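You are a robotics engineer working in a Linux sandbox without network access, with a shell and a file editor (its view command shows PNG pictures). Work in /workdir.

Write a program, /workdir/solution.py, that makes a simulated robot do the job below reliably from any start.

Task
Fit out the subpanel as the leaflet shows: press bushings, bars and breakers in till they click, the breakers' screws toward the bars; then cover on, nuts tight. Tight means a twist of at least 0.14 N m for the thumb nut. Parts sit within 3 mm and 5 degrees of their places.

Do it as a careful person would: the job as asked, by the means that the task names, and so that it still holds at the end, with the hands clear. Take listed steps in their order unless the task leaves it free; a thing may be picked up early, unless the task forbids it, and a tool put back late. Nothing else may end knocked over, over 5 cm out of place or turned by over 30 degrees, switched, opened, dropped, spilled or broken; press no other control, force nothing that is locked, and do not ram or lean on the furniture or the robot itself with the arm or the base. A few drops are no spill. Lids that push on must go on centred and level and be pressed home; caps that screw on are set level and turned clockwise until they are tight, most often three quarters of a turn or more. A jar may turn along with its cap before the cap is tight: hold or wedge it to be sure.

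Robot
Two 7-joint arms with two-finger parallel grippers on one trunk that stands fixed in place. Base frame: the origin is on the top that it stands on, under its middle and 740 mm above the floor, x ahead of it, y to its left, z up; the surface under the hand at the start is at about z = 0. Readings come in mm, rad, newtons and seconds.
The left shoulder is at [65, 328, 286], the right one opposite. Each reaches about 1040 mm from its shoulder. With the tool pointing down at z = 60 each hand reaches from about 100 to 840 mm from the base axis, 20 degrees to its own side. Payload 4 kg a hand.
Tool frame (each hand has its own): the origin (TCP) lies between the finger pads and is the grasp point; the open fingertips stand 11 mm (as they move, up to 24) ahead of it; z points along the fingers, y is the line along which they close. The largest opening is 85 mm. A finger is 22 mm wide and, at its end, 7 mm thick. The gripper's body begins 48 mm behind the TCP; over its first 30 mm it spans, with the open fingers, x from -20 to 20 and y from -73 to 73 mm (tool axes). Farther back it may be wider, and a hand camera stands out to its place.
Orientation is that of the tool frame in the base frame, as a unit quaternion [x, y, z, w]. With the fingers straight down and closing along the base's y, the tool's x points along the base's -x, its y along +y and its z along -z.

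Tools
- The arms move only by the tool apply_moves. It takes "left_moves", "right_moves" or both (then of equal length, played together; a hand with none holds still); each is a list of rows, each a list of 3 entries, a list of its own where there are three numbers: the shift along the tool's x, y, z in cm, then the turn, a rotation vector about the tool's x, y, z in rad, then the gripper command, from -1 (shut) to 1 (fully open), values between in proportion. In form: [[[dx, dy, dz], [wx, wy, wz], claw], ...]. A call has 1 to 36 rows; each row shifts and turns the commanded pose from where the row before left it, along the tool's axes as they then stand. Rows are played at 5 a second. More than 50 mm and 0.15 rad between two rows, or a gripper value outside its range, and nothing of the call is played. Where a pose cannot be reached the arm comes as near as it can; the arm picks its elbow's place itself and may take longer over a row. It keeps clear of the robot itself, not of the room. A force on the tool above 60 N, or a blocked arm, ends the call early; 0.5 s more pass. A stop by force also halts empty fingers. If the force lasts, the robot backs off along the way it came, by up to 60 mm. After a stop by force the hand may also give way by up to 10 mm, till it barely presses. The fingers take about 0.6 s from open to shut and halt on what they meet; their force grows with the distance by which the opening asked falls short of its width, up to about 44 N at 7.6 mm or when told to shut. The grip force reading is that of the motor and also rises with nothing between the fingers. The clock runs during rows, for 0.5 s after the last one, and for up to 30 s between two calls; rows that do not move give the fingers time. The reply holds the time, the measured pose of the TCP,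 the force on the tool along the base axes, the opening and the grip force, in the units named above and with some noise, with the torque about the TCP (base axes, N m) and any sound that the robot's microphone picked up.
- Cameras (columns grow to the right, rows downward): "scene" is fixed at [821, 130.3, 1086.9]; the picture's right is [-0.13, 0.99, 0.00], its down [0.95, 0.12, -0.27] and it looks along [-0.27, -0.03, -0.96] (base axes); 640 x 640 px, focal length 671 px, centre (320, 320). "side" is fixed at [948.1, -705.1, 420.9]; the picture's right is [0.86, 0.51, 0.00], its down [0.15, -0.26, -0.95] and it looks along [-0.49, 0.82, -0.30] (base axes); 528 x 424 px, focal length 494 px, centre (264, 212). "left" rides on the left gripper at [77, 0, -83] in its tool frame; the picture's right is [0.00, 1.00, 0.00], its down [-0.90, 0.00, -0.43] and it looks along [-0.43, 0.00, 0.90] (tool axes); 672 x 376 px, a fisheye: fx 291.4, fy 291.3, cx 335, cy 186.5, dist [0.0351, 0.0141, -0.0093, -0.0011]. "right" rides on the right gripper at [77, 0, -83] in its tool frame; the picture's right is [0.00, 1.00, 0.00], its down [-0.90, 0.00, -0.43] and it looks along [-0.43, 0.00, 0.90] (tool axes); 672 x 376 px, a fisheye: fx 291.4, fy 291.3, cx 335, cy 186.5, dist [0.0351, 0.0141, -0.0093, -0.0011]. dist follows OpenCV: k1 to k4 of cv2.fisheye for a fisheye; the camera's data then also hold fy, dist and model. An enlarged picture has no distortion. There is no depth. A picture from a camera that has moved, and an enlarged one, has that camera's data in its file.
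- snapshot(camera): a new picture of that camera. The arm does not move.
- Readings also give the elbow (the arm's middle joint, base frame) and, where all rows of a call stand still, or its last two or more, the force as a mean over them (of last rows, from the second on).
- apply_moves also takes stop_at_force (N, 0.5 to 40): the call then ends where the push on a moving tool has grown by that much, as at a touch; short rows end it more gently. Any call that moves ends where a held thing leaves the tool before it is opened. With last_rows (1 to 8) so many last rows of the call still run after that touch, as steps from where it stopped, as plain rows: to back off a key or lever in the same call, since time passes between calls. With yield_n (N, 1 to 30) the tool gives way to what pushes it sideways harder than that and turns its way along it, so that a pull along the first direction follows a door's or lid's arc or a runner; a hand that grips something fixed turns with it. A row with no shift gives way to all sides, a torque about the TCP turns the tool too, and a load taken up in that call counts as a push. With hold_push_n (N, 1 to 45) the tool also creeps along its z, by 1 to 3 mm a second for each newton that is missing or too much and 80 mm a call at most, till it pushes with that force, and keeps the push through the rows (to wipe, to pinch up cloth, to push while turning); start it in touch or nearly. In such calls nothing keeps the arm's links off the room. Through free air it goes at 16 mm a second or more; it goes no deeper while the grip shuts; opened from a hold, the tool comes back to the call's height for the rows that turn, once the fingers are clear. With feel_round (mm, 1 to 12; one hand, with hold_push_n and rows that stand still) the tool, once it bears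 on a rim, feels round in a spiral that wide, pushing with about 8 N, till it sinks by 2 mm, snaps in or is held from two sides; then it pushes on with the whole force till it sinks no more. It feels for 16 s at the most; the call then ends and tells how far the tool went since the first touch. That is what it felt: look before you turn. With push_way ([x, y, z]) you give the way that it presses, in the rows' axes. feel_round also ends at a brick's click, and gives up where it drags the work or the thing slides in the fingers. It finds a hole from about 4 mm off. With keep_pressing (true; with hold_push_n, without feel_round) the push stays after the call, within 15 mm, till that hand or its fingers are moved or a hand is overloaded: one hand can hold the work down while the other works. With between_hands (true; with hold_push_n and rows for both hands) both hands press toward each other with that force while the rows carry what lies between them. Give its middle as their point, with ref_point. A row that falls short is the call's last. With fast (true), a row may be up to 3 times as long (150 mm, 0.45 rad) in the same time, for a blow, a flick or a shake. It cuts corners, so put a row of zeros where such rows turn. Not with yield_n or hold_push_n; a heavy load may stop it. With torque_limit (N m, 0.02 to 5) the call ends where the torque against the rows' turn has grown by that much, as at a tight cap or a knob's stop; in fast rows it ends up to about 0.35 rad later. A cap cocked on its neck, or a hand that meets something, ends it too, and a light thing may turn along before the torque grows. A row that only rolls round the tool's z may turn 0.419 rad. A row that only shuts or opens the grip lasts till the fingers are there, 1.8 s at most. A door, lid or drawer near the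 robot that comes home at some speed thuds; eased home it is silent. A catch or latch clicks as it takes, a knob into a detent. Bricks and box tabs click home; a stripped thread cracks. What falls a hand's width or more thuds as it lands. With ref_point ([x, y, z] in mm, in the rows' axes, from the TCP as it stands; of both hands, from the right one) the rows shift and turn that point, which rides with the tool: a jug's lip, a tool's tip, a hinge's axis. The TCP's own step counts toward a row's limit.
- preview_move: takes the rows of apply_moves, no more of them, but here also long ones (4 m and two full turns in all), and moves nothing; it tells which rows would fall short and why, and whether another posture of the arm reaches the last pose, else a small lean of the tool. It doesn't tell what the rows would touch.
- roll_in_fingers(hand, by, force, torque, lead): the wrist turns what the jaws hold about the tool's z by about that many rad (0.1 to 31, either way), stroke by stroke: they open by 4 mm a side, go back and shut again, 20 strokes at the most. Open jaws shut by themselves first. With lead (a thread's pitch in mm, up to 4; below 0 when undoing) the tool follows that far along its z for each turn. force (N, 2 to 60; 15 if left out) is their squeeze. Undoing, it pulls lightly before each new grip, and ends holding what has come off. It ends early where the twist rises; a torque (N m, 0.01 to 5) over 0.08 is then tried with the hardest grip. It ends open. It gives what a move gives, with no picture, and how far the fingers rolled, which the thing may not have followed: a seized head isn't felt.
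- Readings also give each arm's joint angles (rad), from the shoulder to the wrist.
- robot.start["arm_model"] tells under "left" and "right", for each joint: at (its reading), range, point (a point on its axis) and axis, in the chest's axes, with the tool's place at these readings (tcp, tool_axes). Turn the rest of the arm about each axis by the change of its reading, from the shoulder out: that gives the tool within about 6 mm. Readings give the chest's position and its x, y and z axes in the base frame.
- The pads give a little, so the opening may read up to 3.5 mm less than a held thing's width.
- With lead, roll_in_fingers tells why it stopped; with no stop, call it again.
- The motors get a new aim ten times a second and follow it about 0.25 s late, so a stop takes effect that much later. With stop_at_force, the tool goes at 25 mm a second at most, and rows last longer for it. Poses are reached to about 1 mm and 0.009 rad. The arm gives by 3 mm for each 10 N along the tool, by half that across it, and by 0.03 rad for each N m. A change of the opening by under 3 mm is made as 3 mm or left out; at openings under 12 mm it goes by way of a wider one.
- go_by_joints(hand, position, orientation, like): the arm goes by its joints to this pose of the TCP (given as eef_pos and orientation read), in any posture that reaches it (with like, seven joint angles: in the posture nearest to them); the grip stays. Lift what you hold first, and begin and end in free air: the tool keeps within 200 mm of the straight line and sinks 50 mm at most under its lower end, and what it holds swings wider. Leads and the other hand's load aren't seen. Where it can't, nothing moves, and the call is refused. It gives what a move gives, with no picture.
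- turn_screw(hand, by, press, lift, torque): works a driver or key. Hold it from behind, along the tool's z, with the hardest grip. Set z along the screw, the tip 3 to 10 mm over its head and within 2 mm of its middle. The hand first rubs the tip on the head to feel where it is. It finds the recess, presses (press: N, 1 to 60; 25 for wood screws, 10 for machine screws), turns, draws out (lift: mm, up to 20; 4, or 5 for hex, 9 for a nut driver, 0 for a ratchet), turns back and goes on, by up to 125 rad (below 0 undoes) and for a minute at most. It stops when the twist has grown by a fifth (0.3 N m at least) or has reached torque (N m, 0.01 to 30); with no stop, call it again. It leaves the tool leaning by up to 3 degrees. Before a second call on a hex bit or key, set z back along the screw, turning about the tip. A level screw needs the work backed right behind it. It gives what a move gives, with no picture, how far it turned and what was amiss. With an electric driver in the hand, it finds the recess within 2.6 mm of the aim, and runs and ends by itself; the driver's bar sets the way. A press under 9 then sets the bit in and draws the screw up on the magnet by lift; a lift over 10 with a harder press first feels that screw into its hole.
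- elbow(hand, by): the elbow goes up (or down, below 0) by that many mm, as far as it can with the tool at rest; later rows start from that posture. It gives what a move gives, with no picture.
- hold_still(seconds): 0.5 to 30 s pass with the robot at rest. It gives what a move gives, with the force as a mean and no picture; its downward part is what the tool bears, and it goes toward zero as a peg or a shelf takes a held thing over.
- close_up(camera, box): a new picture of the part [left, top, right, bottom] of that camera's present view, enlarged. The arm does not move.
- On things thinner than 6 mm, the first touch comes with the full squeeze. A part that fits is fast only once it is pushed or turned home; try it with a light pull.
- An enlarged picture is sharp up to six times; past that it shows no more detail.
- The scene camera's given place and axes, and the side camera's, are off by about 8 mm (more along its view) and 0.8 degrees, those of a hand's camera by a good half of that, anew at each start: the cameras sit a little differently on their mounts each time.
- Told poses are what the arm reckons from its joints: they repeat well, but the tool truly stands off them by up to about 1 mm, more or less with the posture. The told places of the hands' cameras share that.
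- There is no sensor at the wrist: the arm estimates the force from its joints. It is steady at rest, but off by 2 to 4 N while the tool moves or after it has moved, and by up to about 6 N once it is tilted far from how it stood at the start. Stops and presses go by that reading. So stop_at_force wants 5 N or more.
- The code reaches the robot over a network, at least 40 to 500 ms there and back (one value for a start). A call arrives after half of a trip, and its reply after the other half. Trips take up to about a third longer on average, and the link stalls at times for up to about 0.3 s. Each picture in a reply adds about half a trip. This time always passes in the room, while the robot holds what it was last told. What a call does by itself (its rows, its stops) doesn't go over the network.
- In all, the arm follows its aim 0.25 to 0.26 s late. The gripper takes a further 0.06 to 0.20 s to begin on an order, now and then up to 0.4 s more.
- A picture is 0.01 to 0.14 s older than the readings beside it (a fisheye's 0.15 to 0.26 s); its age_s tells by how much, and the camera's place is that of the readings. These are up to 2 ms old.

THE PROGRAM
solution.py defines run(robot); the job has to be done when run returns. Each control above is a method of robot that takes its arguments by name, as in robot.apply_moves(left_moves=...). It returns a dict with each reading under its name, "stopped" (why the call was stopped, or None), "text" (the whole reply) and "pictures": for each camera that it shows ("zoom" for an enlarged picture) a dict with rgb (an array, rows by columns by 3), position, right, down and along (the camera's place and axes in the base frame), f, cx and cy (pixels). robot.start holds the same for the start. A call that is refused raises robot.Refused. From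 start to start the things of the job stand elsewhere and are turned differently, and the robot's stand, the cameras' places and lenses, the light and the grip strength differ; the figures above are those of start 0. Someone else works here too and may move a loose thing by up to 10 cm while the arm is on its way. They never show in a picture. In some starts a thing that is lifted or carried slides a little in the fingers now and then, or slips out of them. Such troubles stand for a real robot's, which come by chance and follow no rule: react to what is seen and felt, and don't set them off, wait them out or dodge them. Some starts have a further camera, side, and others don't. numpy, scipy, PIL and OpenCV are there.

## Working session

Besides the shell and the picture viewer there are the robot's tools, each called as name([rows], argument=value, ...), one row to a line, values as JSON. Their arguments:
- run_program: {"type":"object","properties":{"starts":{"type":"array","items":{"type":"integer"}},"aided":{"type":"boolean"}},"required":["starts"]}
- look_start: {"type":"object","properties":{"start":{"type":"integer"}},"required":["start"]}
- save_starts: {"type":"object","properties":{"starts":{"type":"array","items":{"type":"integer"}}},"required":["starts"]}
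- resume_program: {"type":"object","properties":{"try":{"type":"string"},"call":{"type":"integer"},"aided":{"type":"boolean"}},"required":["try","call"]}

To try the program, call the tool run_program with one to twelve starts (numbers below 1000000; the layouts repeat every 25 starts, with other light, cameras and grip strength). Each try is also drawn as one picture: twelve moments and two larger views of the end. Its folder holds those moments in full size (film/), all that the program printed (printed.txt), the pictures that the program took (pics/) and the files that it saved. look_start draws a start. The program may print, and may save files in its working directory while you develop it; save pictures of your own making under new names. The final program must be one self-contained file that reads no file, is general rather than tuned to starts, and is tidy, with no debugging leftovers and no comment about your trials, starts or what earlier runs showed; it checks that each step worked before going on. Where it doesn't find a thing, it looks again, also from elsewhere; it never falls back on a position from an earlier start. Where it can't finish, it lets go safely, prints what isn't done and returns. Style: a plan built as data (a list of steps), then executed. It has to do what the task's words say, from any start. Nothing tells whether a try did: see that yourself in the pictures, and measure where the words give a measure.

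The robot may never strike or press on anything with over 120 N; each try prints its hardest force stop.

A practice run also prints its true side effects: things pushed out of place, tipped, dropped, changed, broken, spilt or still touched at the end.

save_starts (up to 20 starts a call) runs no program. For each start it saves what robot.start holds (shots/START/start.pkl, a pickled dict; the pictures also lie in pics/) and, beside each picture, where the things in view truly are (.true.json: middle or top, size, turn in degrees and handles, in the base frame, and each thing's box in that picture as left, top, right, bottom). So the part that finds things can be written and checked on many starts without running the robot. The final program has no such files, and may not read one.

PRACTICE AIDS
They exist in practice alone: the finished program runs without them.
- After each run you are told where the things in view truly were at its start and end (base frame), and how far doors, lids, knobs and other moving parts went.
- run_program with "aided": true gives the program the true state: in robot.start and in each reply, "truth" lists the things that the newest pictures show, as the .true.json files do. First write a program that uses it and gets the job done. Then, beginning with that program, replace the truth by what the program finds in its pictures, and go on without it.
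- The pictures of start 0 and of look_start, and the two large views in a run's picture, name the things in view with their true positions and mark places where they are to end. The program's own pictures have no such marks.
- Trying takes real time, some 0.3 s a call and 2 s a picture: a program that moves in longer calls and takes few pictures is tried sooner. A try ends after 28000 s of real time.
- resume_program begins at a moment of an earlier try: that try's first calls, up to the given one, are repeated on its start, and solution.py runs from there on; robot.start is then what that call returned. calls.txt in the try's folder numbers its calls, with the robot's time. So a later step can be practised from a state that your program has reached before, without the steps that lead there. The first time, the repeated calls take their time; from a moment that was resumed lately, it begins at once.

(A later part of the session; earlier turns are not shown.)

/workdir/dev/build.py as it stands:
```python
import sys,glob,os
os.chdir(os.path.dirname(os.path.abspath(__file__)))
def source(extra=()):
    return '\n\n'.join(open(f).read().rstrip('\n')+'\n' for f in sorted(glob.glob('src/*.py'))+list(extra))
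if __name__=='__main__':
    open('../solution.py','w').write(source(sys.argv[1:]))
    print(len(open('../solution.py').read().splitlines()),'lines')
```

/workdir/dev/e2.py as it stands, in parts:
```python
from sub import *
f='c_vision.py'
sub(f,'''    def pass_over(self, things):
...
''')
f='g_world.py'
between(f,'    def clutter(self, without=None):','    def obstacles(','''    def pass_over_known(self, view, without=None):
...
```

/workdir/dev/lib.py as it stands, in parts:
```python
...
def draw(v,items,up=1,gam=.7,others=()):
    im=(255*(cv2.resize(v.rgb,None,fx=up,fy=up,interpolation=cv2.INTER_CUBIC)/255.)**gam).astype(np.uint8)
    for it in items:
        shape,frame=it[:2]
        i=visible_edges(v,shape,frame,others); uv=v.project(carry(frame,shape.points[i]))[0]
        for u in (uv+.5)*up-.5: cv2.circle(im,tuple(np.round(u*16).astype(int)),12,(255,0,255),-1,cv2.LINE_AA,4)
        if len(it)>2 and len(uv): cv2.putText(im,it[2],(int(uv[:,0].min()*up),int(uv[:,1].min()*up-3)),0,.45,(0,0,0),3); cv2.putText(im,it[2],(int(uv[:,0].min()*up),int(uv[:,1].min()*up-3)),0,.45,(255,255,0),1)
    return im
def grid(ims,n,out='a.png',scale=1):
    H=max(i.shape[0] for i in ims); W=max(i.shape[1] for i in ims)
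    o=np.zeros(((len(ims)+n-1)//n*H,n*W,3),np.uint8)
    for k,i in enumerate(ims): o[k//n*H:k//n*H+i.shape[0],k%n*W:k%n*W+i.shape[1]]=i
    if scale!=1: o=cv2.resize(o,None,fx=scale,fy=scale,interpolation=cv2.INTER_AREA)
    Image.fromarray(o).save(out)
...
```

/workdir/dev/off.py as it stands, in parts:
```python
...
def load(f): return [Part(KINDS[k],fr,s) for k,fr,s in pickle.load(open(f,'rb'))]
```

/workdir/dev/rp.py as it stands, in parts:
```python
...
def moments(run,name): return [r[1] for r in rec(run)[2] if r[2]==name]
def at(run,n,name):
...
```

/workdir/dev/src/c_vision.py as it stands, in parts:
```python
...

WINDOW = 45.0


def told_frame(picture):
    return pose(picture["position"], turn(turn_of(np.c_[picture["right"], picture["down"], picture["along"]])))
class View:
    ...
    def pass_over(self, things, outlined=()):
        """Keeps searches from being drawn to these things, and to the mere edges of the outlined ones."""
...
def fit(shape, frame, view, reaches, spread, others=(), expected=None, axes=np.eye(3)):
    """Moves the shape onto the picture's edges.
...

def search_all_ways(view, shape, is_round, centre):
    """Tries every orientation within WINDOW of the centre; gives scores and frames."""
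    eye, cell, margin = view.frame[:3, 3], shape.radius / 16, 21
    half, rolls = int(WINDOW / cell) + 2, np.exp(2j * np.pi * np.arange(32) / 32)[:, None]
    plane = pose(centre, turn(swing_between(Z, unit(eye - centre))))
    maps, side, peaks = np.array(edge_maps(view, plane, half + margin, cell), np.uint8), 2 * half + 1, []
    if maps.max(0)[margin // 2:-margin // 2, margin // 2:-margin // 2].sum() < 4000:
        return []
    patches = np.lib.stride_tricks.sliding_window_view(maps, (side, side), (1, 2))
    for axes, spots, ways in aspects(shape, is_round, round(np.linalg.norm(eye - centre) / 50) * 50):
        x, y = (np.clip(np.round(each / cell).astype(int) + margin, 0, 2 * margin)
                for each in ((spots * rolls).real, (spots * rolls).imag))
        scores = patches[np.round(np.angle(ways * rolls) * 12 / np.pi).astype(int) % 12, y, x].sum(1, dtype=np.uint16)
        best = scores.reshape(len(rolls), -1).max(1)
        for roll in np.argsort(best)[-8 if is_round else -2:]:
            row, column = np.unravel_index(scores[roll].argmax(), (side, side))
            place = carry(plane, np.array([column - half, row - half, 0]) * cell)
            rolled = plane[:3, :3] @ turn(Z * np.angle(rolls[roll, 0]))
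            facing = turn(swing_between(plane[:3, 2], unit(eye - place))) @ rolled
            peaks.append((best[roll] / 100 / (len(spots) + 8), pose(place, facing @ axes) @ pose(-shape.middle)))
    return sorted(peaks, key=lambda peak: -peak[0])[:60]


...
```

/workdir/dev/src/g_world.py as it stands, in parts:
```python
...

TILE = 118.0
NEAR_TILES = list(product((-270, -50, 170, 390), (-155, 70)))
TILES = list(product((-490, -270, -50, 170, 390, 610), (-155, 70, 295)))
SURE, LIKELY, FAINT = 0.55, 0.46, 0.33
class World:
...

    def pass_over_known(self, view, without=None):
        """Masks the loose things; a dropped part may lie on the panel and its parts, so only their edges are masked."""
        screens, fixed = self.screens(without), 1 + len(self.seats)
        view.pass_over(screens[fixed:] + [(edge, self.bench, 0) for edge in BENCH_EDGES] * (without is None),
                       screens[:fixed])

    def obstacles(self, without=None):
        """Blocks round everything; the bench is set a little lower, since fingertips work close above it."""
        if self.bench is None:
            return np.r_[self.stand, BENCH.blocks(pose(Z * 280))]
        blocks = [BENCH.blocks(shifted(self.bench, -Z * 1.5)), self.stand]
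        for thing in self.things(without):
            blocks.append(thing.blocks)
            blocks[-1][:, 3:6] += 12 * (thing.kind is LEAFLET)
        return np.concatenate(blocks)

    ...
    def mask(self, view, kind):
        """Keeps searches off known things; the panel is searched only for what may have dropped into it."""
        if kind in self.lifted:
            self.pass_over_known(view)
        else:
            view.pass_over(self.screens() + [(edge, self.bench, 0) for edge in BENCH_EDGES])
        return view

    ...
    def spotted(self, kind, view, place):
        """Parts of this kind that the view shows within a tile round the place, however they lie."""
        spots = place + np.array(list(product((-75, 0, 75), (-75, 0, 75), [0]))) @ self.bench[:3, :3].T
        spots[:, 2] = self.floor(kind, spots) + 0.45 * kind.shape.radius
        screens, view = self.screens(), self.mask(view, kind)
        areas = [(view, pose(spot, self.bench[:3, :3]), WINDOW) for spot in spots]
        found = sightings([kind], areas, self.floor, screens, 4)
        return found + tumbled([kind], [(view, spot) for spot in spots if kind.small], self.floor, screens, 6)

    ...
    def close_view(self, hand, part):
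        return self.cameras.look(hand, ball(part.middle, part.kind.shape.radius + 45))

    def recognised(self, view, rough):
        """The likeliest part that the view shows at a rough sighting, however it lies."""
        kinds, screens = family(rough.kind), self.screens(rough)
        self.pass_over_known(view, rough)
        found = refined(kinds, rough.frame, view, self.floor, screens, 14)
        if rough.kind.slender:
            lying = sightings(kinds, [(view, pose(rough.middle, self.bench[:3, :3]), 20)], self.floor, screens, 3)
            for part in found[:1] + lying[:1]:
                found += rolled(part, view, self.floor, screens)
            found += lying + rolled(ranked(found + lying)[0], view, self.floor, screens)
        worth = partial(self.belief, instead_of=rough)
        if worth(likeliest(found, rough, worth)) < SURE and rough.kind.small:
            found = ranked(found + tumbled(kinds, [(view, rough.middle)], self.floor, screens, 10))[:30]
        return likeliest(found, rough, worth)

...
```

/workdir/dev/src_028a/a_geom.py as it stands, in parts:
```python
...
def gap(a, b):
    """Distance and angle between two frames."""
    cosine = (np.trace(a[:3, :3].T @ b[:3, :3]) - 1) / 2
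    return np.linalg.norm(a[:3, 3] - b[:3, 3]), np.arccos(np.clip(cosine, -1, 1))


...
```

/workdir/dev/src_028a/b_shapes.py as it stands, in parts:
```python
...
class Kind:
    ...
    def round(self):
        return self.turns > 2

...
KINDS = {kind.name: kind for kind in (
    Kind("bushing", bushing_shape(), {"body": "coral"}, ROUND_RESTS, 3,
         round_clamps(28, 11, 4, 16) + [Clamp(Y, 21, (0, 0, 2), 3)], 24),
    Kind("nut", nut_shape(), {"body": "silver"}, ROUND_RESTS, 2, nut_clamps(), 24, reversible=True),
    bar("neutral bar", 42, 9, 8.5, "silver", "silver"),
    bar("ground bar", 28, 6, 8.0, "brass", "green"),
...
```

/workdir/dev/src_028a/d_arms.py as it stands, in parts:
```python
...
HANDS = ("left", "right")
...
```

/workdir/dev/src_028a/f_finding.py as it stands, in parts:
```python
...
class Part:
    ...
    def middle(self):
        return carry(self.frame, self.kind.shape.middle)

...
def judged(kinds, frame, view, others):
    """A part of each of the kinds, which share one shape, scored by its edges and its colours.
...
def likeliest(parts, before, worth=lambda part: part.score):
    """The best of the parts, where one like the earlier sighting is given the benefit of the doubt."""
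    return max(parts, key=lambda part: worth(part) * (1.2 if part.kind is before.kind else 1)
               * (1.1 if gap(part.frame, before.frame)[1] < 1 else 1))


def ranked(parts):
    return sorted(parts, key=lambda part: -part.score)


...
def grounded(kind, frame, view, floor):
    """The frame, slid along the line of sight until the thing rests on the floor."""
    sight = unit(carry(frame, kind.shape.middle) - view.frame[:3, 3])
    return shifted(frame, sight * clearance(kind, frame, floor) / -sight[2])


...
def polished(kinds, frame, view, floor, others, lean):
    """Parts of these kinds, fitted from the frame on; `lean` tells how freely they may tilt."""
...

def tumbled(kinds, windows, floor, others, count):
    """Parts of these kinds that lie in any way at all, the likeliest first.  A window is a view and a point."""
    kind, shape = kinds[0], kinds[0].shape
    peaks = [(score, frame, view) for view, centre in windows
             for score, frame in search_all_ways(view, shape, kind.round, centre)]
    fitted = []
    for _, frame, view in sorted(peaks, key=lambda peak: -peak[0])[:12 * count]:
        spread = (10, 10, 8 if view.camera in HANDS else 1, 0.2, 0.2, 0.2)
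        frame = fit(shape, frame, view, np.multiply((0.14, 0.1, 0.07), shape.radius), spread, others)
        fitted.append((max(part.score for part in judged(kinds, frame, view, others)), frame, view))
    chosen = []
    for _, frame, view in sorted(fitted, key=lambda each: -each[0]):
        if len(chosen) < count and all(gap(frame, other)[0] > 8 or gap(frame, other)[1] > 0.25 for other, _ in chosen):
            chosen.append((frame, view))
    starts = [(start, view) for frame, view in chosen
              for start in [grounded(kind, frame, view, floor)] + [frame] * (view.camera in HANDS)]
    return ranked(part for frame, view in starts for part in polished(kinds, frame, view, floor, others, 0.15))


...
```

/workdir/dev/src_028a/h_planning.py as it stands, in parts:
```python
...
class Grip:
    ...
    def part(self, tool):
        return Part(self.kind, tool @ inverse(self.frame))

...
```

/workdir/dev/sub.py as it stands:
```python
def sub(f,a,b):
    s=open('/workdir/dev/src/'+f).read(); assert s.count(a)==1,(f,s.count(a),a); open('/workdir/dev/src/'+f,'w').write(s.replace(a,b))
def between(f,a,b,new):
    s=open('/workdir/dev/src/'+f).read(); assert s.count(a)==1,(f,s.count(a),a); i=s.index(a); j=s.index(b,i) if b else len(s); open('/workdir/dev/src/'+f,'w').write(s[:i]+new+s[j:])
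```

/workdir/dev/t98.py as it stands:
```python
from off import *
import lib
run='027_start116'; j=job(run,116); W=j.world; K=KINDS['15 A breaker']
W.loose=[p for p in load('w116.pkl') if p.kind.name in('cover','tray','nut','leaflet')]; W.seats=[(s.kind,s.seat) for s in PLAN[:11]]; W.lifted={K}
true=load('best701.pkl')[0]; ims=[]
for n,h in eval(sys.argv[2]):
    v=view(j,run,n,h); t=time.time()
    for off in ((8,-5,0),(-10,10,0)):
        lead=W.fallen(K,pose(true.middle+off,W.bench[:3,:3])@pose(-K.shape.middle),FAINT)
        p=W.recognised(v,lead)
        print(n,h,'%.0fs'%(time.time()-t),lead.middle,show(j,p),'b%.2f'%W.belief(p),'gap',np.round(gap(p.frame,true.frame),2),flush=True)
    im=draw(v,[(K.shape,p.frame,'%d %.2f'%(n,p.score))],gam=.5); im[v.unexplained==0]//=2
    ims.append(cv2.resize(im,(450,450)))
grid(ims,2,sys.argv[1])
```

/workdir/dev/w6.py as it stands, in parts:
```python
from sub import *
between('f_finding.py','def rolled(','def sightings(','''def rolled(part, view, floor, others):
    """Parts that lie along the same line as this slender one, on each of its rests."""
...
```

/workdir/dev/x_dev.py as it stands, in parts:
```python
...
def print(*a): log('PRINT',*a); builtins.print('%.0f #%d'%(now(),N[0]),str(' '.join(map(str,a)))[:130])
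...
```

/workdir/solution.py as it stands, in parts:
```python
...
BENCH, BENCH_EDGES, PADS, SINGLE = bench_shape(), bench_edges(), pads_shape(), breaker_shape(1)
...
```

View /workdir/dev/c.png

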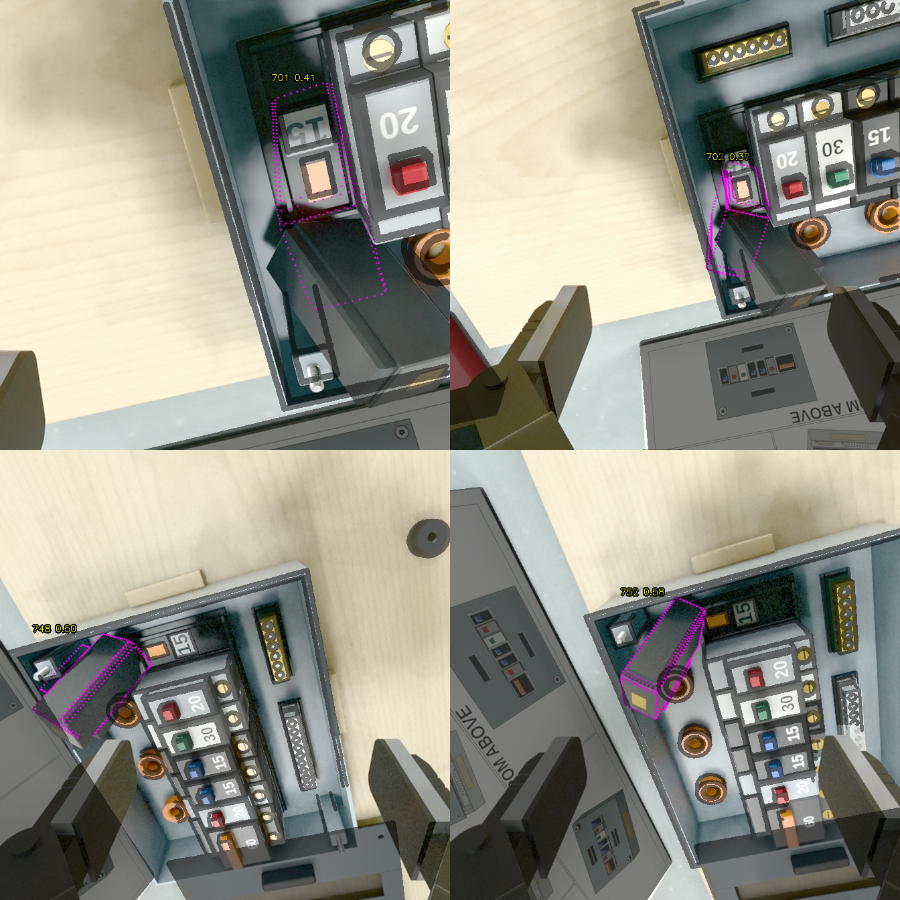

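```bash
cd /workdir/dev; export OMP_NUM_THREADS=1; grep -n "tumbled\|search_all_ways\|WINDOW" src/*.py; cat > e3.py <<'EOF'
from sub import *
f='c_vision.py'
sub(f,'''WINDOW = 45.0


''','')
sub(f,'''def search_all_ways(view, shape, is_round, centre):
    """Tries every orientation within WINDOW of the centre; gives scores and frames."""''','''def search_all_ways(view, shape, is_round, centre, reach):
    """Tries every orientation within reach of the centre; gives scores and frames."""''')
sub(f,'int(WINDOW / cell) + 2','int(reach / cell) + 2')
f='f_finding.py'
sub(f,'''def tumbled(kinds, windows, floor, others, count):
    """Parts of these kinds that lie in any way at all, the likeliest first.  A window is a view and a point."""
    kind, shape = kinds[0], kinds[0].shape
    peaks = [(score, frame, view) for view, centre in windows
             for score, frame in search_all_ways(view, shape, kind.round, centre)]
    fitted = []
    for _, frame, view in sorted(peaks, key=lambda peak: -peak[0])[:12 * count]:
        spread = (10, 10, 8 if view.camera in HANDS else 1, 0.2, 0.2, 0.2)
        frame = fit(shape, frame, view, np.multiply((0.14, 0.1, 0.07), shape.radius), spread, others)
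        fitted.append((max(part.score for part in judged(kinds, frame, view, others)), frame, view))
    chosen = []
    for _, frame, view in sorted(fitted, key=lambda each: -each[0]):
        if len(chosen) < count and all(gap(frame, other)[0] > 8 or gap(frame, other)[1] > 0.25 for other, _ in chosen):
            chosen.append((frame, view))
    starts = [(start, view) for frame, view in chosen
              for start in [grounded(kind, frame, view, floor)] + [frame] * (view.camera in HANDS)]
    return ranked(part for frame, view in starts for part in polished(kinds, frame, view, floor, others, 0.15))
''','''def tumbled(kinds, view, centres, reach, floor, others, count):
    """Parts of these kinds that lie in any way at all within reach of a centre, the likeliest first."""
    kind, shape, close, fitted, chosen = kinds[0], kinds[0].shape, view.camera in HANDS, [], []
    peaks = [peak for centre in centres for peak in search_all_ways(view, shape, kind.round, centre, reach)]
    for _, frame in sorted(peaks, key=lambda peak: -peak[0])[:12 * count]:
        spread = (10, 10, 8 if close else 1, 0.2, 0.2, 0.2)
        frame = fit(shape, frame, view, np.multiply((0.14, 0.1, 0.07), shape.radius), spread, others)
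        fitted.append(ranked(judged(kinds, frame, view, others))[0])
    for frame in (part.frame for part in ranked(fitted)):
        if len(chosen) < count and all(gap(frame, other)[0] > 8 or gap(frame, other)[1] > 0.25 for other in chosen):
            chosen.append(frame)
    starts = [grounded(kind, frame, view, floor) for frame in chosen] + chosen * close
    return ranked(part for frame in starts for part in polished(kinds, frame, view, floor, others, 0.15))
''')
f='g_world.py'
sub(f,'TILE = 118.0\n','TILE, WINDOW = 118.0, 45.0\n')
sub(f,'tumbled([kind], [(view, spot) for spot in spots if kind.small], self.floor, screens, 6)','tumbled([kind], view, spots if kind.small else [], WINDOW, self.floor, screens, 6)')
sub(f,'''        if worth(likeliest(found, rough, worth)) < SURE and rough.kind.small:
            found = ranked(found + tumbled(kinds, [(view, rough.middle)], self.floor, screens, 10))[:30]
''','''        for reach in (WINDOW / 3, WINDOW):
            if worth(likeliest(found, rough, worth)) < SURE and rough.kind.small:
                found = ranked(found + tumbled(kinds, view, [rough.middle], reach, self.floor, screens, 10))[:40]
''')
EOF
python e3.py; (python t98.py a.png "[(701,'right'),(702,'right')]" > oa.txt 2>&1 & python t98.py b.png "[(748,'left'),(752,'left')]" > ob.txt 2>&1; wait); cat oa.txt ob.txt
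```

```text
src/c_vision.py:3:WINDOW = 45.0
src/c_vision.py:215:def search_all_ways(view, shape, is_round, centre):
src/c_vision.py:216:    """Tries every orientation within WINDOW of the centre; gives scores and frames."""
src/c_vision.py:218:    half, rolls = int(WINDOW / cell) + 2, np.exp(2j * np.pi * np.arange(32) / 32)[:, None]
src/f_finding.py:223:def tumbled(kinds, windows, floor, others, count):
src/f_finding.py:227:             for score, frame in search_all_ways(view, shape, kind.round, centre)]
src/g_world.py:213:        areas = [(view, pose(spot, self.bench[:3, :3]), WINDOW) for spot in spots]
src/g_world.py:215:        return found + tumbled([kind], [(view, spot) for spot in spots if kind.small], self.floor, screens, 6)
src/g_world.py:234:            found = ranked(found + tumbled(kinds, [(view, rough.middle)], self.floor, screens, 10))[:30]
701 right 9s [427.4 109.1  58.8] 15 A b [426. 112.  57.] up[ 3  7 -6] yaw-129 s0.51 b0.51 gap [5.8 0.1]
701 right 16s [409.4 124.1  53.3] 15 A b [430. 111.  55.] up[ 4  6 -7] yaw-131 s0.45 b0.45 gap [6.3 0.3]
702 right 3s [427.4 109.1  58.8] 15 A b [420. 113.  58.] up[-3 -8 -5] yaw55 s0.56 b0.56 gap [2.5 3.1]
702 right 9s [409.4 124.1  53.3] 15 A b [430. 111.  55.] up[-5 -5 -7] yaw49 s0.38 b0.38 gap [5.9 2.9]
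748 left 8s [427.4 109.1  58.8] 15 A b [428. 119.  55.] up[-4  6 -7] yaw-169 s0.52 b0.52 gap [25.8  1.1]
748 left 14s [409.4 124.1  53.3] 15 A b [426. 119.  57.] up[-4  7 -6] yaw-172 s0.51 b0.51 gap [25.8  1. ]
752 left 6s [427.4 109.1  58.8] 15 A b [422. 109.  57.] up[ 3  8 -6] yaw-125 s0.54 b0.54 gap [6.2 0.1]
752 left 9s [409.4 124.1  53.3] 15 A b [422. 109.  58.] up[ 3  8 -5] yaw-125 s0.61 b0.61 gap [6.8 0. ]
```

```bash
cd /workdir/dev; cat rp.py; cat x_dev.py; cat lib.py | head -30; ls ../runs | tr '\n' ' '
```

```text
"""Replays recorded moments: job=at(run,n,name) gives a Job whose robot answers with the recorded replies from call n+1."""
from lib import *
import lib
np.set_printoptions(precision=1)
_C={}
def rec(run):
    if run not in _C:
        R=records(f'../runs/{run}/rec.pkl'); _C[run]=(R[0][2],{r[1]:r for r in R if r[0]=='reply'},[r for r in R if r[0]=='state'])
    return _C[run]
@lru_cache(None)
def files(run):
    R=rec(run)[1]; ns=[n for n in R if R[n][3].get('pictures')]
    fs=sorted(glob.glob(f'../runs/{run}/pics/*.png'),key=lambda f:int(os.path.basename(f).split('_')[0])); fs=[f for f in fs if int(os.path.basename(f).split('_')[0])]
    return dict(zip(ns,fs[-len(ns):] if len(fs)>len(ns)+1 else fs))
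def reply(run,n):
    x=dict(rec(run)[1][n][3]); x['pictures']={c:dict(p,rgb=np.array(Image.open(files(run)[n]).convert('RGB'))) for c,p in x.get('pictures',{}).items()}
    return x
class Replay:
    class Refused(Exception): pass
    def __init__(s,run,n): s.run,s.n,s.start=run,n,rec(run)[0]
    def __getattr__(s,name):
        def f(**k):
            s.n+=1; assert rec(s.run)[1][s.n][2]==name,(name,s.n); return reply(s.run,s.n)
        return f
def moments(run,name): return [r[1] for r in rec(run)[2] if r[2]==name]
def at(run,n,name):
    _,_,_,args,s=[r for r in rec(run)[2] if r[1]==n and r[2]==name][-1]; j=Job(Replay(run,n)); W=j.world
    W.loose=[Part(KINDS[k],f,c) for k,f,c in s['loose']]; W.ghosts=[Part(NUT,pose(g-NUT.shape.middle)) for g in s['ghosts']]; W.seats=[(KINDS[k],f) for k,f in s['seats']]; W.panel,W.bench=s['panel'],s['bench']
    j.cameras.mounts.update(s['mounts']); j.held={h:Grip(KINDS[k],f,w,st) for h,(k,f,w,st) in s['held'].items()}
    j.step=next((p for p in PLAN if p.name==s['step']),None); j.failures=list(s['failures']); j.rig.asked=dict(s['asked']); j.rig.reading=s['reading']
    W.leads=[Part(KINDS[k],f,c) for k,f,c in s.get('leads',[])]; W.lifted={KINDS[k] for k in s.get('lifted',[])}; j.rig.clicks=s.get('clicks',0)
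    j.args=[Part(KINDS[a[1]],a[2],a[3]) if isinstance(a,tuple) and a[0]=='lead' else W.loose[a[1]] if isinstance(a,tuple) and a[0]=='part' else KINDS[a[1]] if isinstance(a,tuple) and a[0]=='kind' else a for a in args]
    ov=lambda k:View('scene',reply(run,k)['pictures']['scene'],j.cameras.mounts)
    if s.get('overview'): W.overview=ov(s['overview'])
    for k,m,fs in s.get('before',[]): W.before={KINDS[k]:(ov(m),[Part(KINDS[k],f) for f in fs])}; W.change=differences(W.before[KINDS[k]][0],W.overview)
    look=j.cameras.look; j.views=[]
    j.cameras.look=lambda *a:(j.views.append(look(*a)),j.views[-1])[1]
    return j
def diff(a,b): v=as_six(inverse(a)@b); return '%s %s'%(v[:3],v[3:]/DEG)
# ---- dev hooks
import sys, time, pickle, traceback, builtins
np.set_printoptions(precision=1,suppress=True,linewidth=200)
LOG=open('log.txt','w',buffering=1); REC=open('rec.pkl','wb'); JOB=[None]; N=[0]; T0=time.time()
def log(*a): builtins.print(*a,file=LOG)
def now(): return JOB[0].rig.reading['time_s'] if JOB[0] else 0
def print(*a): log('PRINT',*a); builtins.print('%.0f #%d'%(now(),N[0]),str(' '.join(map(str,a)))[:130])
def slim(x): return {k:({c:{a:b for a,b in p.items() if a!='rgb'} for c,p in v.items()} if k=='pictures' else v) for k,v in x.items()}
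class Proxy:
    def __init__(s,r): s.r=r; s.start=r.start; s.Refused=r.Refused; pickle.dump(('start',0,r.start),REC)
    def __getattr__(s,name):
        def f(**k):
            N[0]+=1
            try: x=getattr(s.r,name)(**k)
            except s.Refused as e: log('  #%d REFUSED'%N[0],name,e); raise
            pickle.dump(('reply',N[0],name,slim(x),k),REC); REC.flush()
            h='left' if 'left_moves' in k else 'right' if 'right_moves' in k else k.get('hand')
            if h:
                ex=[l for l in x['text'].splitlines() if not l.startswith(('left','right','chest','time_s','truth','stops so'))]
                o={a:b for a,b in k.items() if a in('stop_at_force','hold_push_n','feel_round','by','torque_limit')}
                log('  #%d %.0f %s %s n%d'%(N[0],x['time_s'],h[0],name[:5],len(k.get(h+'_moves',[]))),o or '',np.array(x[h+'_eef_pos']),'F',np.array(x[h+'_contact_force']),'w',x[h+'_grip_width'],' | '.join(ex).replace('the force on the tool changed by as much as asked','touch')[:200])
            return x
        return f
def state():
    j=JOB[0]; W=j.world
    return dict(loose=[(p.kind.name,p.frame,p.score) for p in W.loose],ghosts=[g.middle for g in W.ghosts],before=[(k.name,getattr(v,'n',0),[p.frame for p in ps]) for k,(v,ps) in W.before.items()],overview=getattr(W.overview,'n',0),leads=[(p.kind.name,p.frame,p.score) for p in W.leads],lifted=[k.name for k in W.lifted],unfound={k.name:n for k,n in j.unfound.items()},clicks=j.rig.clicks,seats=[(k.name,s) for k,s in W.seats],panel=W.panel,bench=W.bench,mounts=dict(j.cameras.mounts),
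      held={h:(g.kind.name,g.frame,g.width,g.seats) for h,g in j.held.items()},step=j.step and j.step.name,failures=list(j.failures),asked=dict(j.rig.asked),reading=slim(j.rig.reading))
def show(p):
    f=inverse(JOB[0].world.bench)@p.frame
    return '%s %s up%s yaw%.0f s%.2f'%(p.kind.name[:6],p.middle.round(),(10*f[2,:3]).round().astype(int),heading(f[:3,0])/DEG,p.score)
def enc(a):
    return ('part',JOB[0].world.loose.index(a)) if isinstance(a,Part) and a in JOB[0].world.loose else ('lead',a.kind.name,a.frame,a.score) if isinstance(a,Part) else ('kind',a.name) if isinstance(a,Kind) else a if isinstance(a,(str,tuple,float,int)) else None
def hook(cls,name,after=None):
    f=getattr(cls,name)
    def g(self,*a,**k):
        n=N[0]; s=state(); pickle.dump(('state',n,name,[enc(x) for x in a],s),REC); t=time.process_time()
        try: r=f(self,*a,**k)
        except Trouble as e: log('@%d'%n,name,'TROUBLE',e); raise
        if after: log('@%d'%n,name,'cpu%.0f'%(time.process_time()-t),after(s,r,*a))
        return r
    setattr(cls,name,g)
def diff(a,b): v=as_six(inverse(a)@b); return '%s %s'%(v[:3],v[3:]/DEG)
def a_survey(s,r):
    W=JOB[0].world; old=[f for _,f,_ in s['loose']]; new=[p for p in W.loose if not any(gap(p.frame,f)[0]<1e-6 for f in old)]
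    gone=[show(Part(KINDS[n],f,c)) for n,f,c in s['loose'] if not any(gap(p.frame,f)[0]<1e-6 for p in W.loose)]
    return 'missing %s'%[k.name for k in KINDS.values() if W.missing(k)>0]+''.join('\n      new '+show(p) for p in new)+''.join('\n      gone '+p for p in gone)
hook(World,'survey',a_survey)
hook(World,'inspect',lambda s,r,h,p:show(p)+' moved '+diff(s['loose'][JOB[0].world.loose.index(p)][1],p.frame))
hook(World,'measure_panel',lambda s,r,*a:diff(JOB[0].world.bench,JOB[0].world.panel))
hook(World,'measure_row',lambda s,r,*a:diff(JOB[0].world.bench,JOB[0].world.panel))
hook(World,'measure_stud',lambda s,r,*a:diff(JOB[0].world.bench,JOB[0].world.panel))
hook(Job,'examine',lambda s,r,h,k:'s%.2f %s %s'%(r.score,JOB[0].held[k].kind.name,diff(inverse(s['held'][k][1]),inverse(JOB[0].held[k].frame))))
hook(Job,'in_place',lambda s,r,h,p,*a:'%s %s'%(r,diff(JOB[0].world.panel@JOB[0].step.seat,p.frame)))
hook(Job,'lower',lambda s,r,h,t,b:'%.1f'%JOB[0].height_over(h,t))
hook(World,'discover',lambda s,r,h,p:'lead '+show(p)+' -> '+'; '.join(show(q)+'*'*(q in JOB[0].world.loose) for q in r))
hook(World,'hints',lambda s,r,k:'; '.join(map(show,r)))
hook(Job,'hunt',lambda s,r,K:' '.join('%s:%d'%(k.name,JOB[0].world.missing(k)) for k in K))
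hook(Job,'retake',lambda s,r:r and 'RETAKEN')
hook(Planner,'next_pick',lambda s,m:m and '%s w%d tilt%.0f cost%.1f %s'%(m.hand,m.grip.width,tilt_of(m.tool)/DEG,m.cost,show(m.part)))
hook(Job,'let_go',lambda s,r,*a:'off '+diff(JOB[0].world.panel@JOB[0].step.seat,pose(r.frame[:3,3],JOB[0].world.panel[:3,:3]))[:-16])
_ov=Cameras.overview
def overview(self): v=_ov(self); v.n=N[0]; return v
Cameras.overview=overview
hook(World,'changes',lambda s,r,k:'; '.join(map(show,r)))
_al=Cameras.align
def align(self,h,a,b): r=_al(self,h,a,b); log('align',h,len(b),as_six(self.mounts[h])*[1,1,1,1e3,1e3,1e3],r[:3,3]); return r
Cameras.align=align
for _n in('hand_over','set_down','recover','bring_home'): hook(Job,_n)
_init=Job.__init__
def init(self,r): _init(self,r); JOB[0]=self
Job.__init__=init
_fit=Job.fit_part
def fit_part(self,st): log('=== %s at %.0f s, #%d, real %.0f'%(st.name,now(),N[0],time.time()-T0)); pickle.dump(('state',N[0],'step',[st.name],state()),REC); _fit(self,st)
Job.fit_part=fit_part
_run=run
def run(robot):
    try: _run(Proxy(robot))
    except Exception: log(traceback.format_exc()); builtins.print(traceback.format_exc()[-500:])
    REC.flush()
import glob,pickle,json,sys,time,os
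from PIL import Image
for _f in sorted(glob.glob('/workdir/dev/src/*.py')): exec(compile(open(_f).read(),_f,'exec'))
np.set_printoptions(precision=2,suppress=True,linewidth=170)
def start(i): return pickle.load(open(f'/workdir/shots/{i}/start.pkl','rb'))
def truth(i):
    th={}
    for f in sorted(glob.glob(f'/workdir/shots/{i}/pics/*.true.json')):
        for t in json.load(open(f))['things']:
            th.setdefault((t['name'],tuple(t['centre'])),dict(t,cams=[]))['cams'].append(f.split('_')[-1].split('.')[0])
    return list(th.values())
def true_panel(i):
    c=[t for t in truth(i) if 'cover' in t['name']][0]
    for yaw in (c['yaw']-90,c['yaw']+90):
        if 0<yaw%360<180: return pose(c['centre'],turn(Z*yaw*DEG))@pose([252,20,-22])
def draw(v,items,up=1,gam=.7,others=()):
    im=(255*(cv2.resize(v.rgb,None,fx=up,fy=up,interpolation=cv2.INTER_CUBIC)/255.)**gam).astype(np.uint8)
    for it in items:
        shape,frame=it[:2]
        i=visible_edges(v,shape,frame,others); uv=v.project(carry(frame,shape.points[i]))[0]
        for u in (uv+.5)*up-.5: cv2.circle(im,tuple(np.round(u*16).astype(int)),12,(255,0,255),-1,cv2.LINE_AA,4)
        if len(it)>2 and len(uv): cv2.putText(im,it[2],(int(uv[:,0].min()*up),int(uv[:,1].min()*up-3)),0,.45,(0,0,0),3); cv2.putText(im,it[2],(int(uv[:,0].min()*up),int(uv[:,1].min()*up-3)),0,.45,(255,255,0),1)
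    return im
def grid(ims,n,out='a.png',scale=1):
    H=max(i.shape[0] for i in ims); W=max(i.shape[1] for i in ims)
    o=np.zeros(((len(ims)+n-1)//n*H,n*W,3),np.uint8)
    for k,i in enumerate(ims): o[k//n*H:k//n*H+i.shape[0],k%n*W:k%n*W+i.shape[1]]=i
    if scale!=1: o=cv2.resize(o,None,fx=scale,fy=scale,interpolation=cv2.INTER_AREA)
    Image.fromarray(o).save(out)
def records(f):
003_start2 004_start0 005_start0 006_start0 007_start0 008_start0 009_start0 010_start1 010_start12 010_start2 010_start5 011_start1 011_start12 011_start2 011_start3 011_start4 011_start5 012_start0 012_start1 012_start12 012_start13 012_start16 012_start17 012_start2 012_start4 012_start5 012_start6 012_start7 012_start9 013_start0 014_start0 014_start4 015_start0 016_start0 017_start0 018_start0 019_start0 020_start0 020_start1 020_start4 020_start5 020_start6 020_start7 021_start10 021_start11 021_start14 021_start15 021_start18 021_start19 021_start2 021_start20 021_start21 021_start3 021_start8 021_start9 022_start14 022_start15 022_start2 022_start20 023_start12 023_start13 023_start14 023_start15 023_start16 023_start17 023_start2 023_start22 023_start23 023_start24 023_start3 023_start9 024_start25 024_start26 024_start27 024_start29 024_start30 024_start31 024_start32 024_start41 024_start45 024_start47 024_start48 024_start49 025_start50 025_start51 025_start53 025_start58 025_start59 025_start60 025_start61 025_start64 025_start68 025_start69 025_start70 025_start71 026_start14 026_start15 026_start25 026_start3 026_start47 026_start58 026_start60 026_start64 027_start102 027_start104 027_start105 027_start106 027_start107 027_start112 027_start113 027_start115 027_start116 027_start117 027_start122 027_start124 
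```

```bash
cd /workdir/dev; export OMP_NUM_THREADS=1; sed -i "s#glob.glob('/workdir/dev/src/\*.py')#glob.glob('/workdir/dev/'+os.environ.get('SRC','src')+'/*.py')#" lib.py; cat > t99.py <<'EOF'
from rp import *
out={}
for run in sys.argv[2:]:
    for n in moments(run,'inspect'):
        try:
            j=at(run,n,'inspect'); W=j.world; h,target=j.args; t=time.time()
            p=W.recognised(W.close_view(h,target),target)
            out[run,n]=(p.kind.name,p.frame,p.score,target.kind.name,target.frame,time.time()-t)
        except Exception as e: print(run,n,repr(e)[:80])
    pickle.dump(out,open(sys.argv[1],'wb'))
EOF
R="022_start14 022_start15 022_start2 025_start50 025_start53 025_start60 025_start64 025_start69 025_start71"
(SRC=src_028a timeout 560 python t99.py old.pkl $R > oa.txt 2>&1 & timeout 560 python t99.py new.pkl $R > ob.txt 2>&1; wait); tail -3 oa.txt ob.txt; cat > t99c.py <<'EOF'
from lib import *
a,b=(pickle.load(open(f,'rb')) for f in ('old.pkl','new.pkl')); c=0
for k in a:
    if k in b:
        c+=1; x,y=Part(KINDS[a[k][0]],a[k][1]),Part(KINDS[b[k][0]],b[k][1])
        d=np.linalg.norm(x.middle-y.middle); ang=min(gap(x.frame@s,y.frame)[1] for s in x.kind.symmetries)
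        if d>1 or ang>.15 or x.kind is not y.kind: print(k,a[k][0],b[k][0],'d%.1f a%.2f s%.2f->%.2f'%(d,ang,a[k][2],b[k][2]),x.middle.round(),y.middle.round())
print(c,sum(v[5] for k,v in a.items() if k in b),sum(v[5] for k,v in b.items() if k in a))
EOF
python t99c.py
```

```text
('022_start15', 230) bushing bushing d5.2 a0.06 s0.46->0.51 [394.  15.  40.] [396.  20.  40.]
('022_start15', 371) ground bar ground bar d106.3 a2.03 s0.29->0.28 [391.  59.  56.] [480.   7.  33.]
('022_start15', 373) ground bar ground bar d76.1 a1.61 s0.49->0.53 [406.  59.  54.] [340.  90.  33.]
('022_start15', 393) ground bar ground bar d44.9 a2.16 s0.46->0.56 [477.  83.  54.] [507. 108.  33.]
('022_start15', 432) ground bar ground bar d6.8 a2.62 s0.37->0.33 [375. -19.  50.] [370. -21.  47.]
('022_start15', 435) ground bar ground bar d31.8 a1.82 s0.45->0.43 [423.  28.  54.] [397.  35.  36.]
('022_start15', 437) ground bar ground bar d39.6 a1.81 s0.32->0.32 [383.  -0.  53.] [399.  34.  41.]
('022_start15', 503) ground bar ground bar d39.4 a1.83 s0.37->0.40 [497.  65.  53.] [464.  81.  39.]
('022_start15', 535) ground bar ground bar d1.5 a0.04 s0.57->0.58 [508.  98.  35.] [508.  98.  33.]
('022_start15', 583) ground bar ground bar d36.0 a2.23 s0.34->0.60 [540.  -8.  31.] [511.   4.  48.]
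('022_start15', 1254) nut nut d10.4 a0.10 s0.39->0.40 [426. 283.  10.] [419. 290.  10.]
('022_start2', 855) 30 A breaker 30 A breaker d25.5 a0.74 s0.45->0.46 [519.  85.  58.] [499. 101.  61.]
('022_start2', 884) 30 A breaker 30 A breaker d18.6 a0.14 s0.43->0.45 [507.  97.  60.] [518. 112.  59.]
('025_start64', 900) nut nut d14.9 a3.04 s0.47->0.49 [645. 785.  11.] [656. 775.  10.]
('025_start64', 904) nut nut d11.0 a0.16 s0.56->0.56 [658. 815.  10.] [647. 815.  11.]
('025_start64', 998) nut nut d52.3 a0.05 s0.64->0.56 [708. 824.   8.] [673. 785.   8.]
('025_start64', 1002) nut nut d47.3 a0.08 s0.55->0.57 [700. 813.  10.] [747. 821.  10.]
('025_start64', 1083) nut nut d5.3 a0.03 s0.44->0.51 [608. 782.  11.] [608. 776.  11.]
189 437.6278383731842 540.4320521354675
tail: option used in invalid context -- 3
```

```bash
cd /workdir/dev; export OMP_NUM_THREADS=1; cat oa.txt ob.txt | head; cat > t100.py <<'EOF'
from rp import *
run='022_start15'; a,b=(pickle.load(open(f,'rb')) for f in ('old.pkl','new.pkl')); ims=[]
for n in (371,373,393,432,435,503,535,583):
    j=at(run,n,'inspect'); W=j.world; h,target=j.args; v=W.close_view(h,target); K=KINDS['ground bar']
    for d,t in ((a,'old'),(b,'new')):
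        ims.append(cv2.resize(draw(v,[(K.shape,d[run,n][1],'%s %d %.2f'%(t,n,d[run,n][2]))],gam=.6),(300,300)))
grid(ims,4,'c.png')
EOF
python t100.py
```

```text
(no output)
```

View /workdir/dev/c.png

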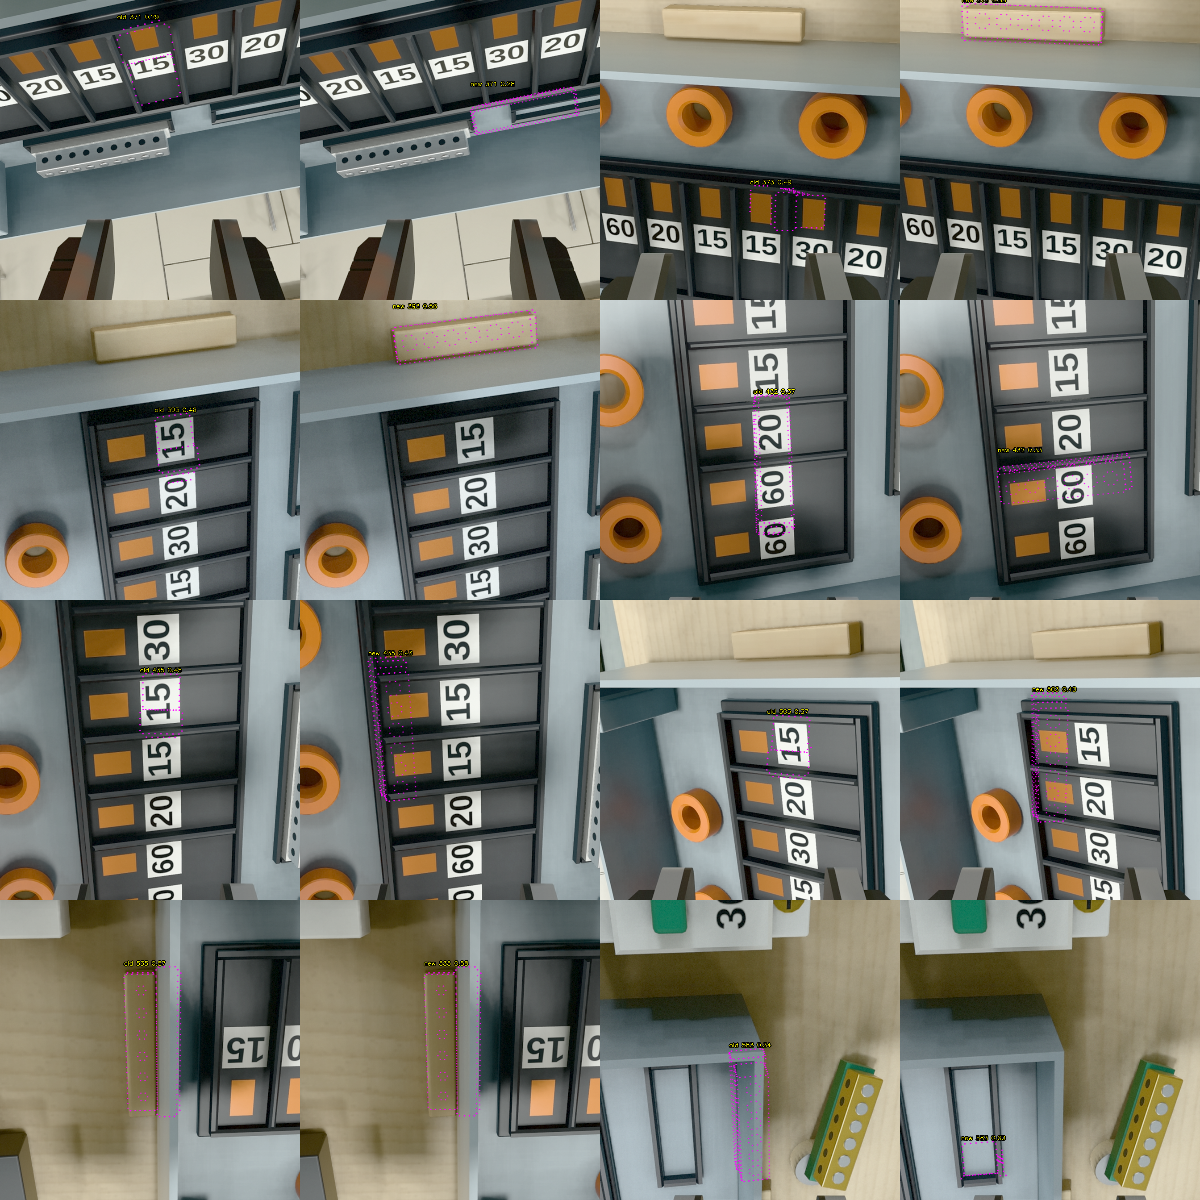

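```bash
cd /workdir/dev; export OMP_NUM_THREADS=1; cat > e4.py <<'EOF'
from sub import *
f='g_world.py'
between(f,'    def pass_over_known(self, view, without=None):','    def obstacles(','''    def known(self, without=None):
        """The loose things, and apart from them the panel and its parts, on which a dropped part may lie."""
        screens, fixed = self.screens(without), 1 + len(self.seats)
        return screens[fixed:], screens[:fixed]

''')
sub(f,'''        if kind in self.lifted:
            self.pass_over_known(view)
        else:
            view.pass_over(self.screens() + [(edge, self.bench, 0) for edge in BENCH_EDGES])
''','''        things, outlined = self.known() if kind in self.lifted else (self.screens(), [])
        view.pass_over(things + [(edge, self.bench, 0) for edge in BENCH_EDGES], outlined)
''')
sub(f,'self.pass_over_known(view, rough)','view.pass_over(*self.known(rough))')
EOF
python e4.py; head -8 src/c_vision.py; cat rf.sh; cat > chk.py <<'EOF'
import ast,re,collections
s=open('/workdir/solution.py').read(); t=ast.parse(s)
print('long',[i+1 for i,l in enumerate(s.splitlines()) if len(l)>120],'lines',s.count('\n'))
words=collections.Counter(re.findall(r'[A-Za-z_]\w*',s)); names=set()
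for n in ast.walk(t):
    if isinstance(n,(ast.FunctionDef,ast.ClassDef)): names.add(n.name)
    if isinstance(n,ast.Name) and isinstance(n.ctx,ast.Store): names.add(n.id)
    if isinstance(n,ast.alias): names.add(n.asname or n.name)
    if isinstance(n,ast.arg): names.add(n.arg)
print('once',[n for n in names if words[n]<2]); print('dev words',re.findall(r'open\(|pickle|truth|dev hooks',s))
EOF
python build.py; python chk.py; (python t98.py a.png "[(701,'right')]" > oa.txt 2>&1 & python t98.py b.png "[(752,'left')]" > ob.txt 2>&1; wait); cat oa.txt ob.txt
```

```text
# ---------------------------------------------------------------- fitting shapes to pictures

def told_frame(picture):
    return pose(picture["position"], turn(turn_of(np.c_[picture["right"], picture["down"], picture["along"]])))


class View:
    """One pinhole picture.  `mounts` holds the correction of each camera's told place."""
f(){ for i in $*; do OMP_NUM_THREADS=1 timeout 130 python fake.py $i 2>&1 | sed -E 's/bushing\[[^;]*t0\][^;]*; //g; s/thumb n\[. w20 t0\][^;]*; //g; s/[0-9]+ A br\[. w44 t0\][^;]*; //g'; done; }
f $1 > o1.txt & f $2 > o2.txt; wait; cat o1.txt o2.txt
2588 lines
long [] lines 2588
once ['run']
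dev words []
701 right 7s [427.4 109.1  58.8] 15 A b [426. 112.  57.] up[ 3  7 -6] yaw-129 s0.51 b0.51 gap [5.8 0.1]
701 right 13s [409.4 124.1  53.3] 15 A b [430. 111.  55.] up[ 4  6 -7] yaw-131 s0.45 b0.45 gap [6.3 0.3]
752 left 6s [427.4 109.1  58.8] 15 A b [422. 109.  57.] up[ 3  8 -6] yaw-125 s0.54 b0.54 gap [6.2 0.1]
752 left 9s [409.4 124.1  53.3] 15 A b [422. 109.  58.] up[ 3  8 -5] yaw-125 s0.61 b0.61 gap [6.8 0. ]
```

```bash
cd /workdir/dev; export OMP_NUM_THREADS=1; time timeout 500 bash rf.sh "0" "6" 2>&1 | tail -20; python build.py; python chk.py
```

```text
neutral[L w12 t0] 28s/0.9; ground [L w56 t3 R w12 t45] 69s/9.0; 20 A br[L w72 t0 R w44 t45] 55s/4.5; 20 A br[L w72 t19 R w44 t60] 47s/2.1; cover[R w12 t0] 28s/0.3; 
== start 0 robot 538 s 269 calls {'joints': 1, 'elbow': 5}
neutral[L w12 t0] 29s/0.9; ground [L w56 t16 R w12 t60] 62s/4.8; 15 A br[L w72 t4 R w44 t45] 58s/1.8; 20 A br[L w72 t0 R w44 t45] 50s/2.0; 15 A br[R w72 t8 L w44 t37] 67s/1.7; cover[R w12 t0] 28s/0.3; 
== start 6 robot 580 s 284 calls {'elbow': 8}
2588 lines
long [] lines 2588
once ['run']
dev words []
real	0m28.973s
user	0m52.610s
sys	0m0.108s
```

```bash
cd /workdir/dev; rm -rf src_028; cp -r src src_028; cp ../solution.py solution_028.py; python -c "import ast;ast.parse(open('/workdir/solution.py').read())" && echo ok
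```

```text
ok
```

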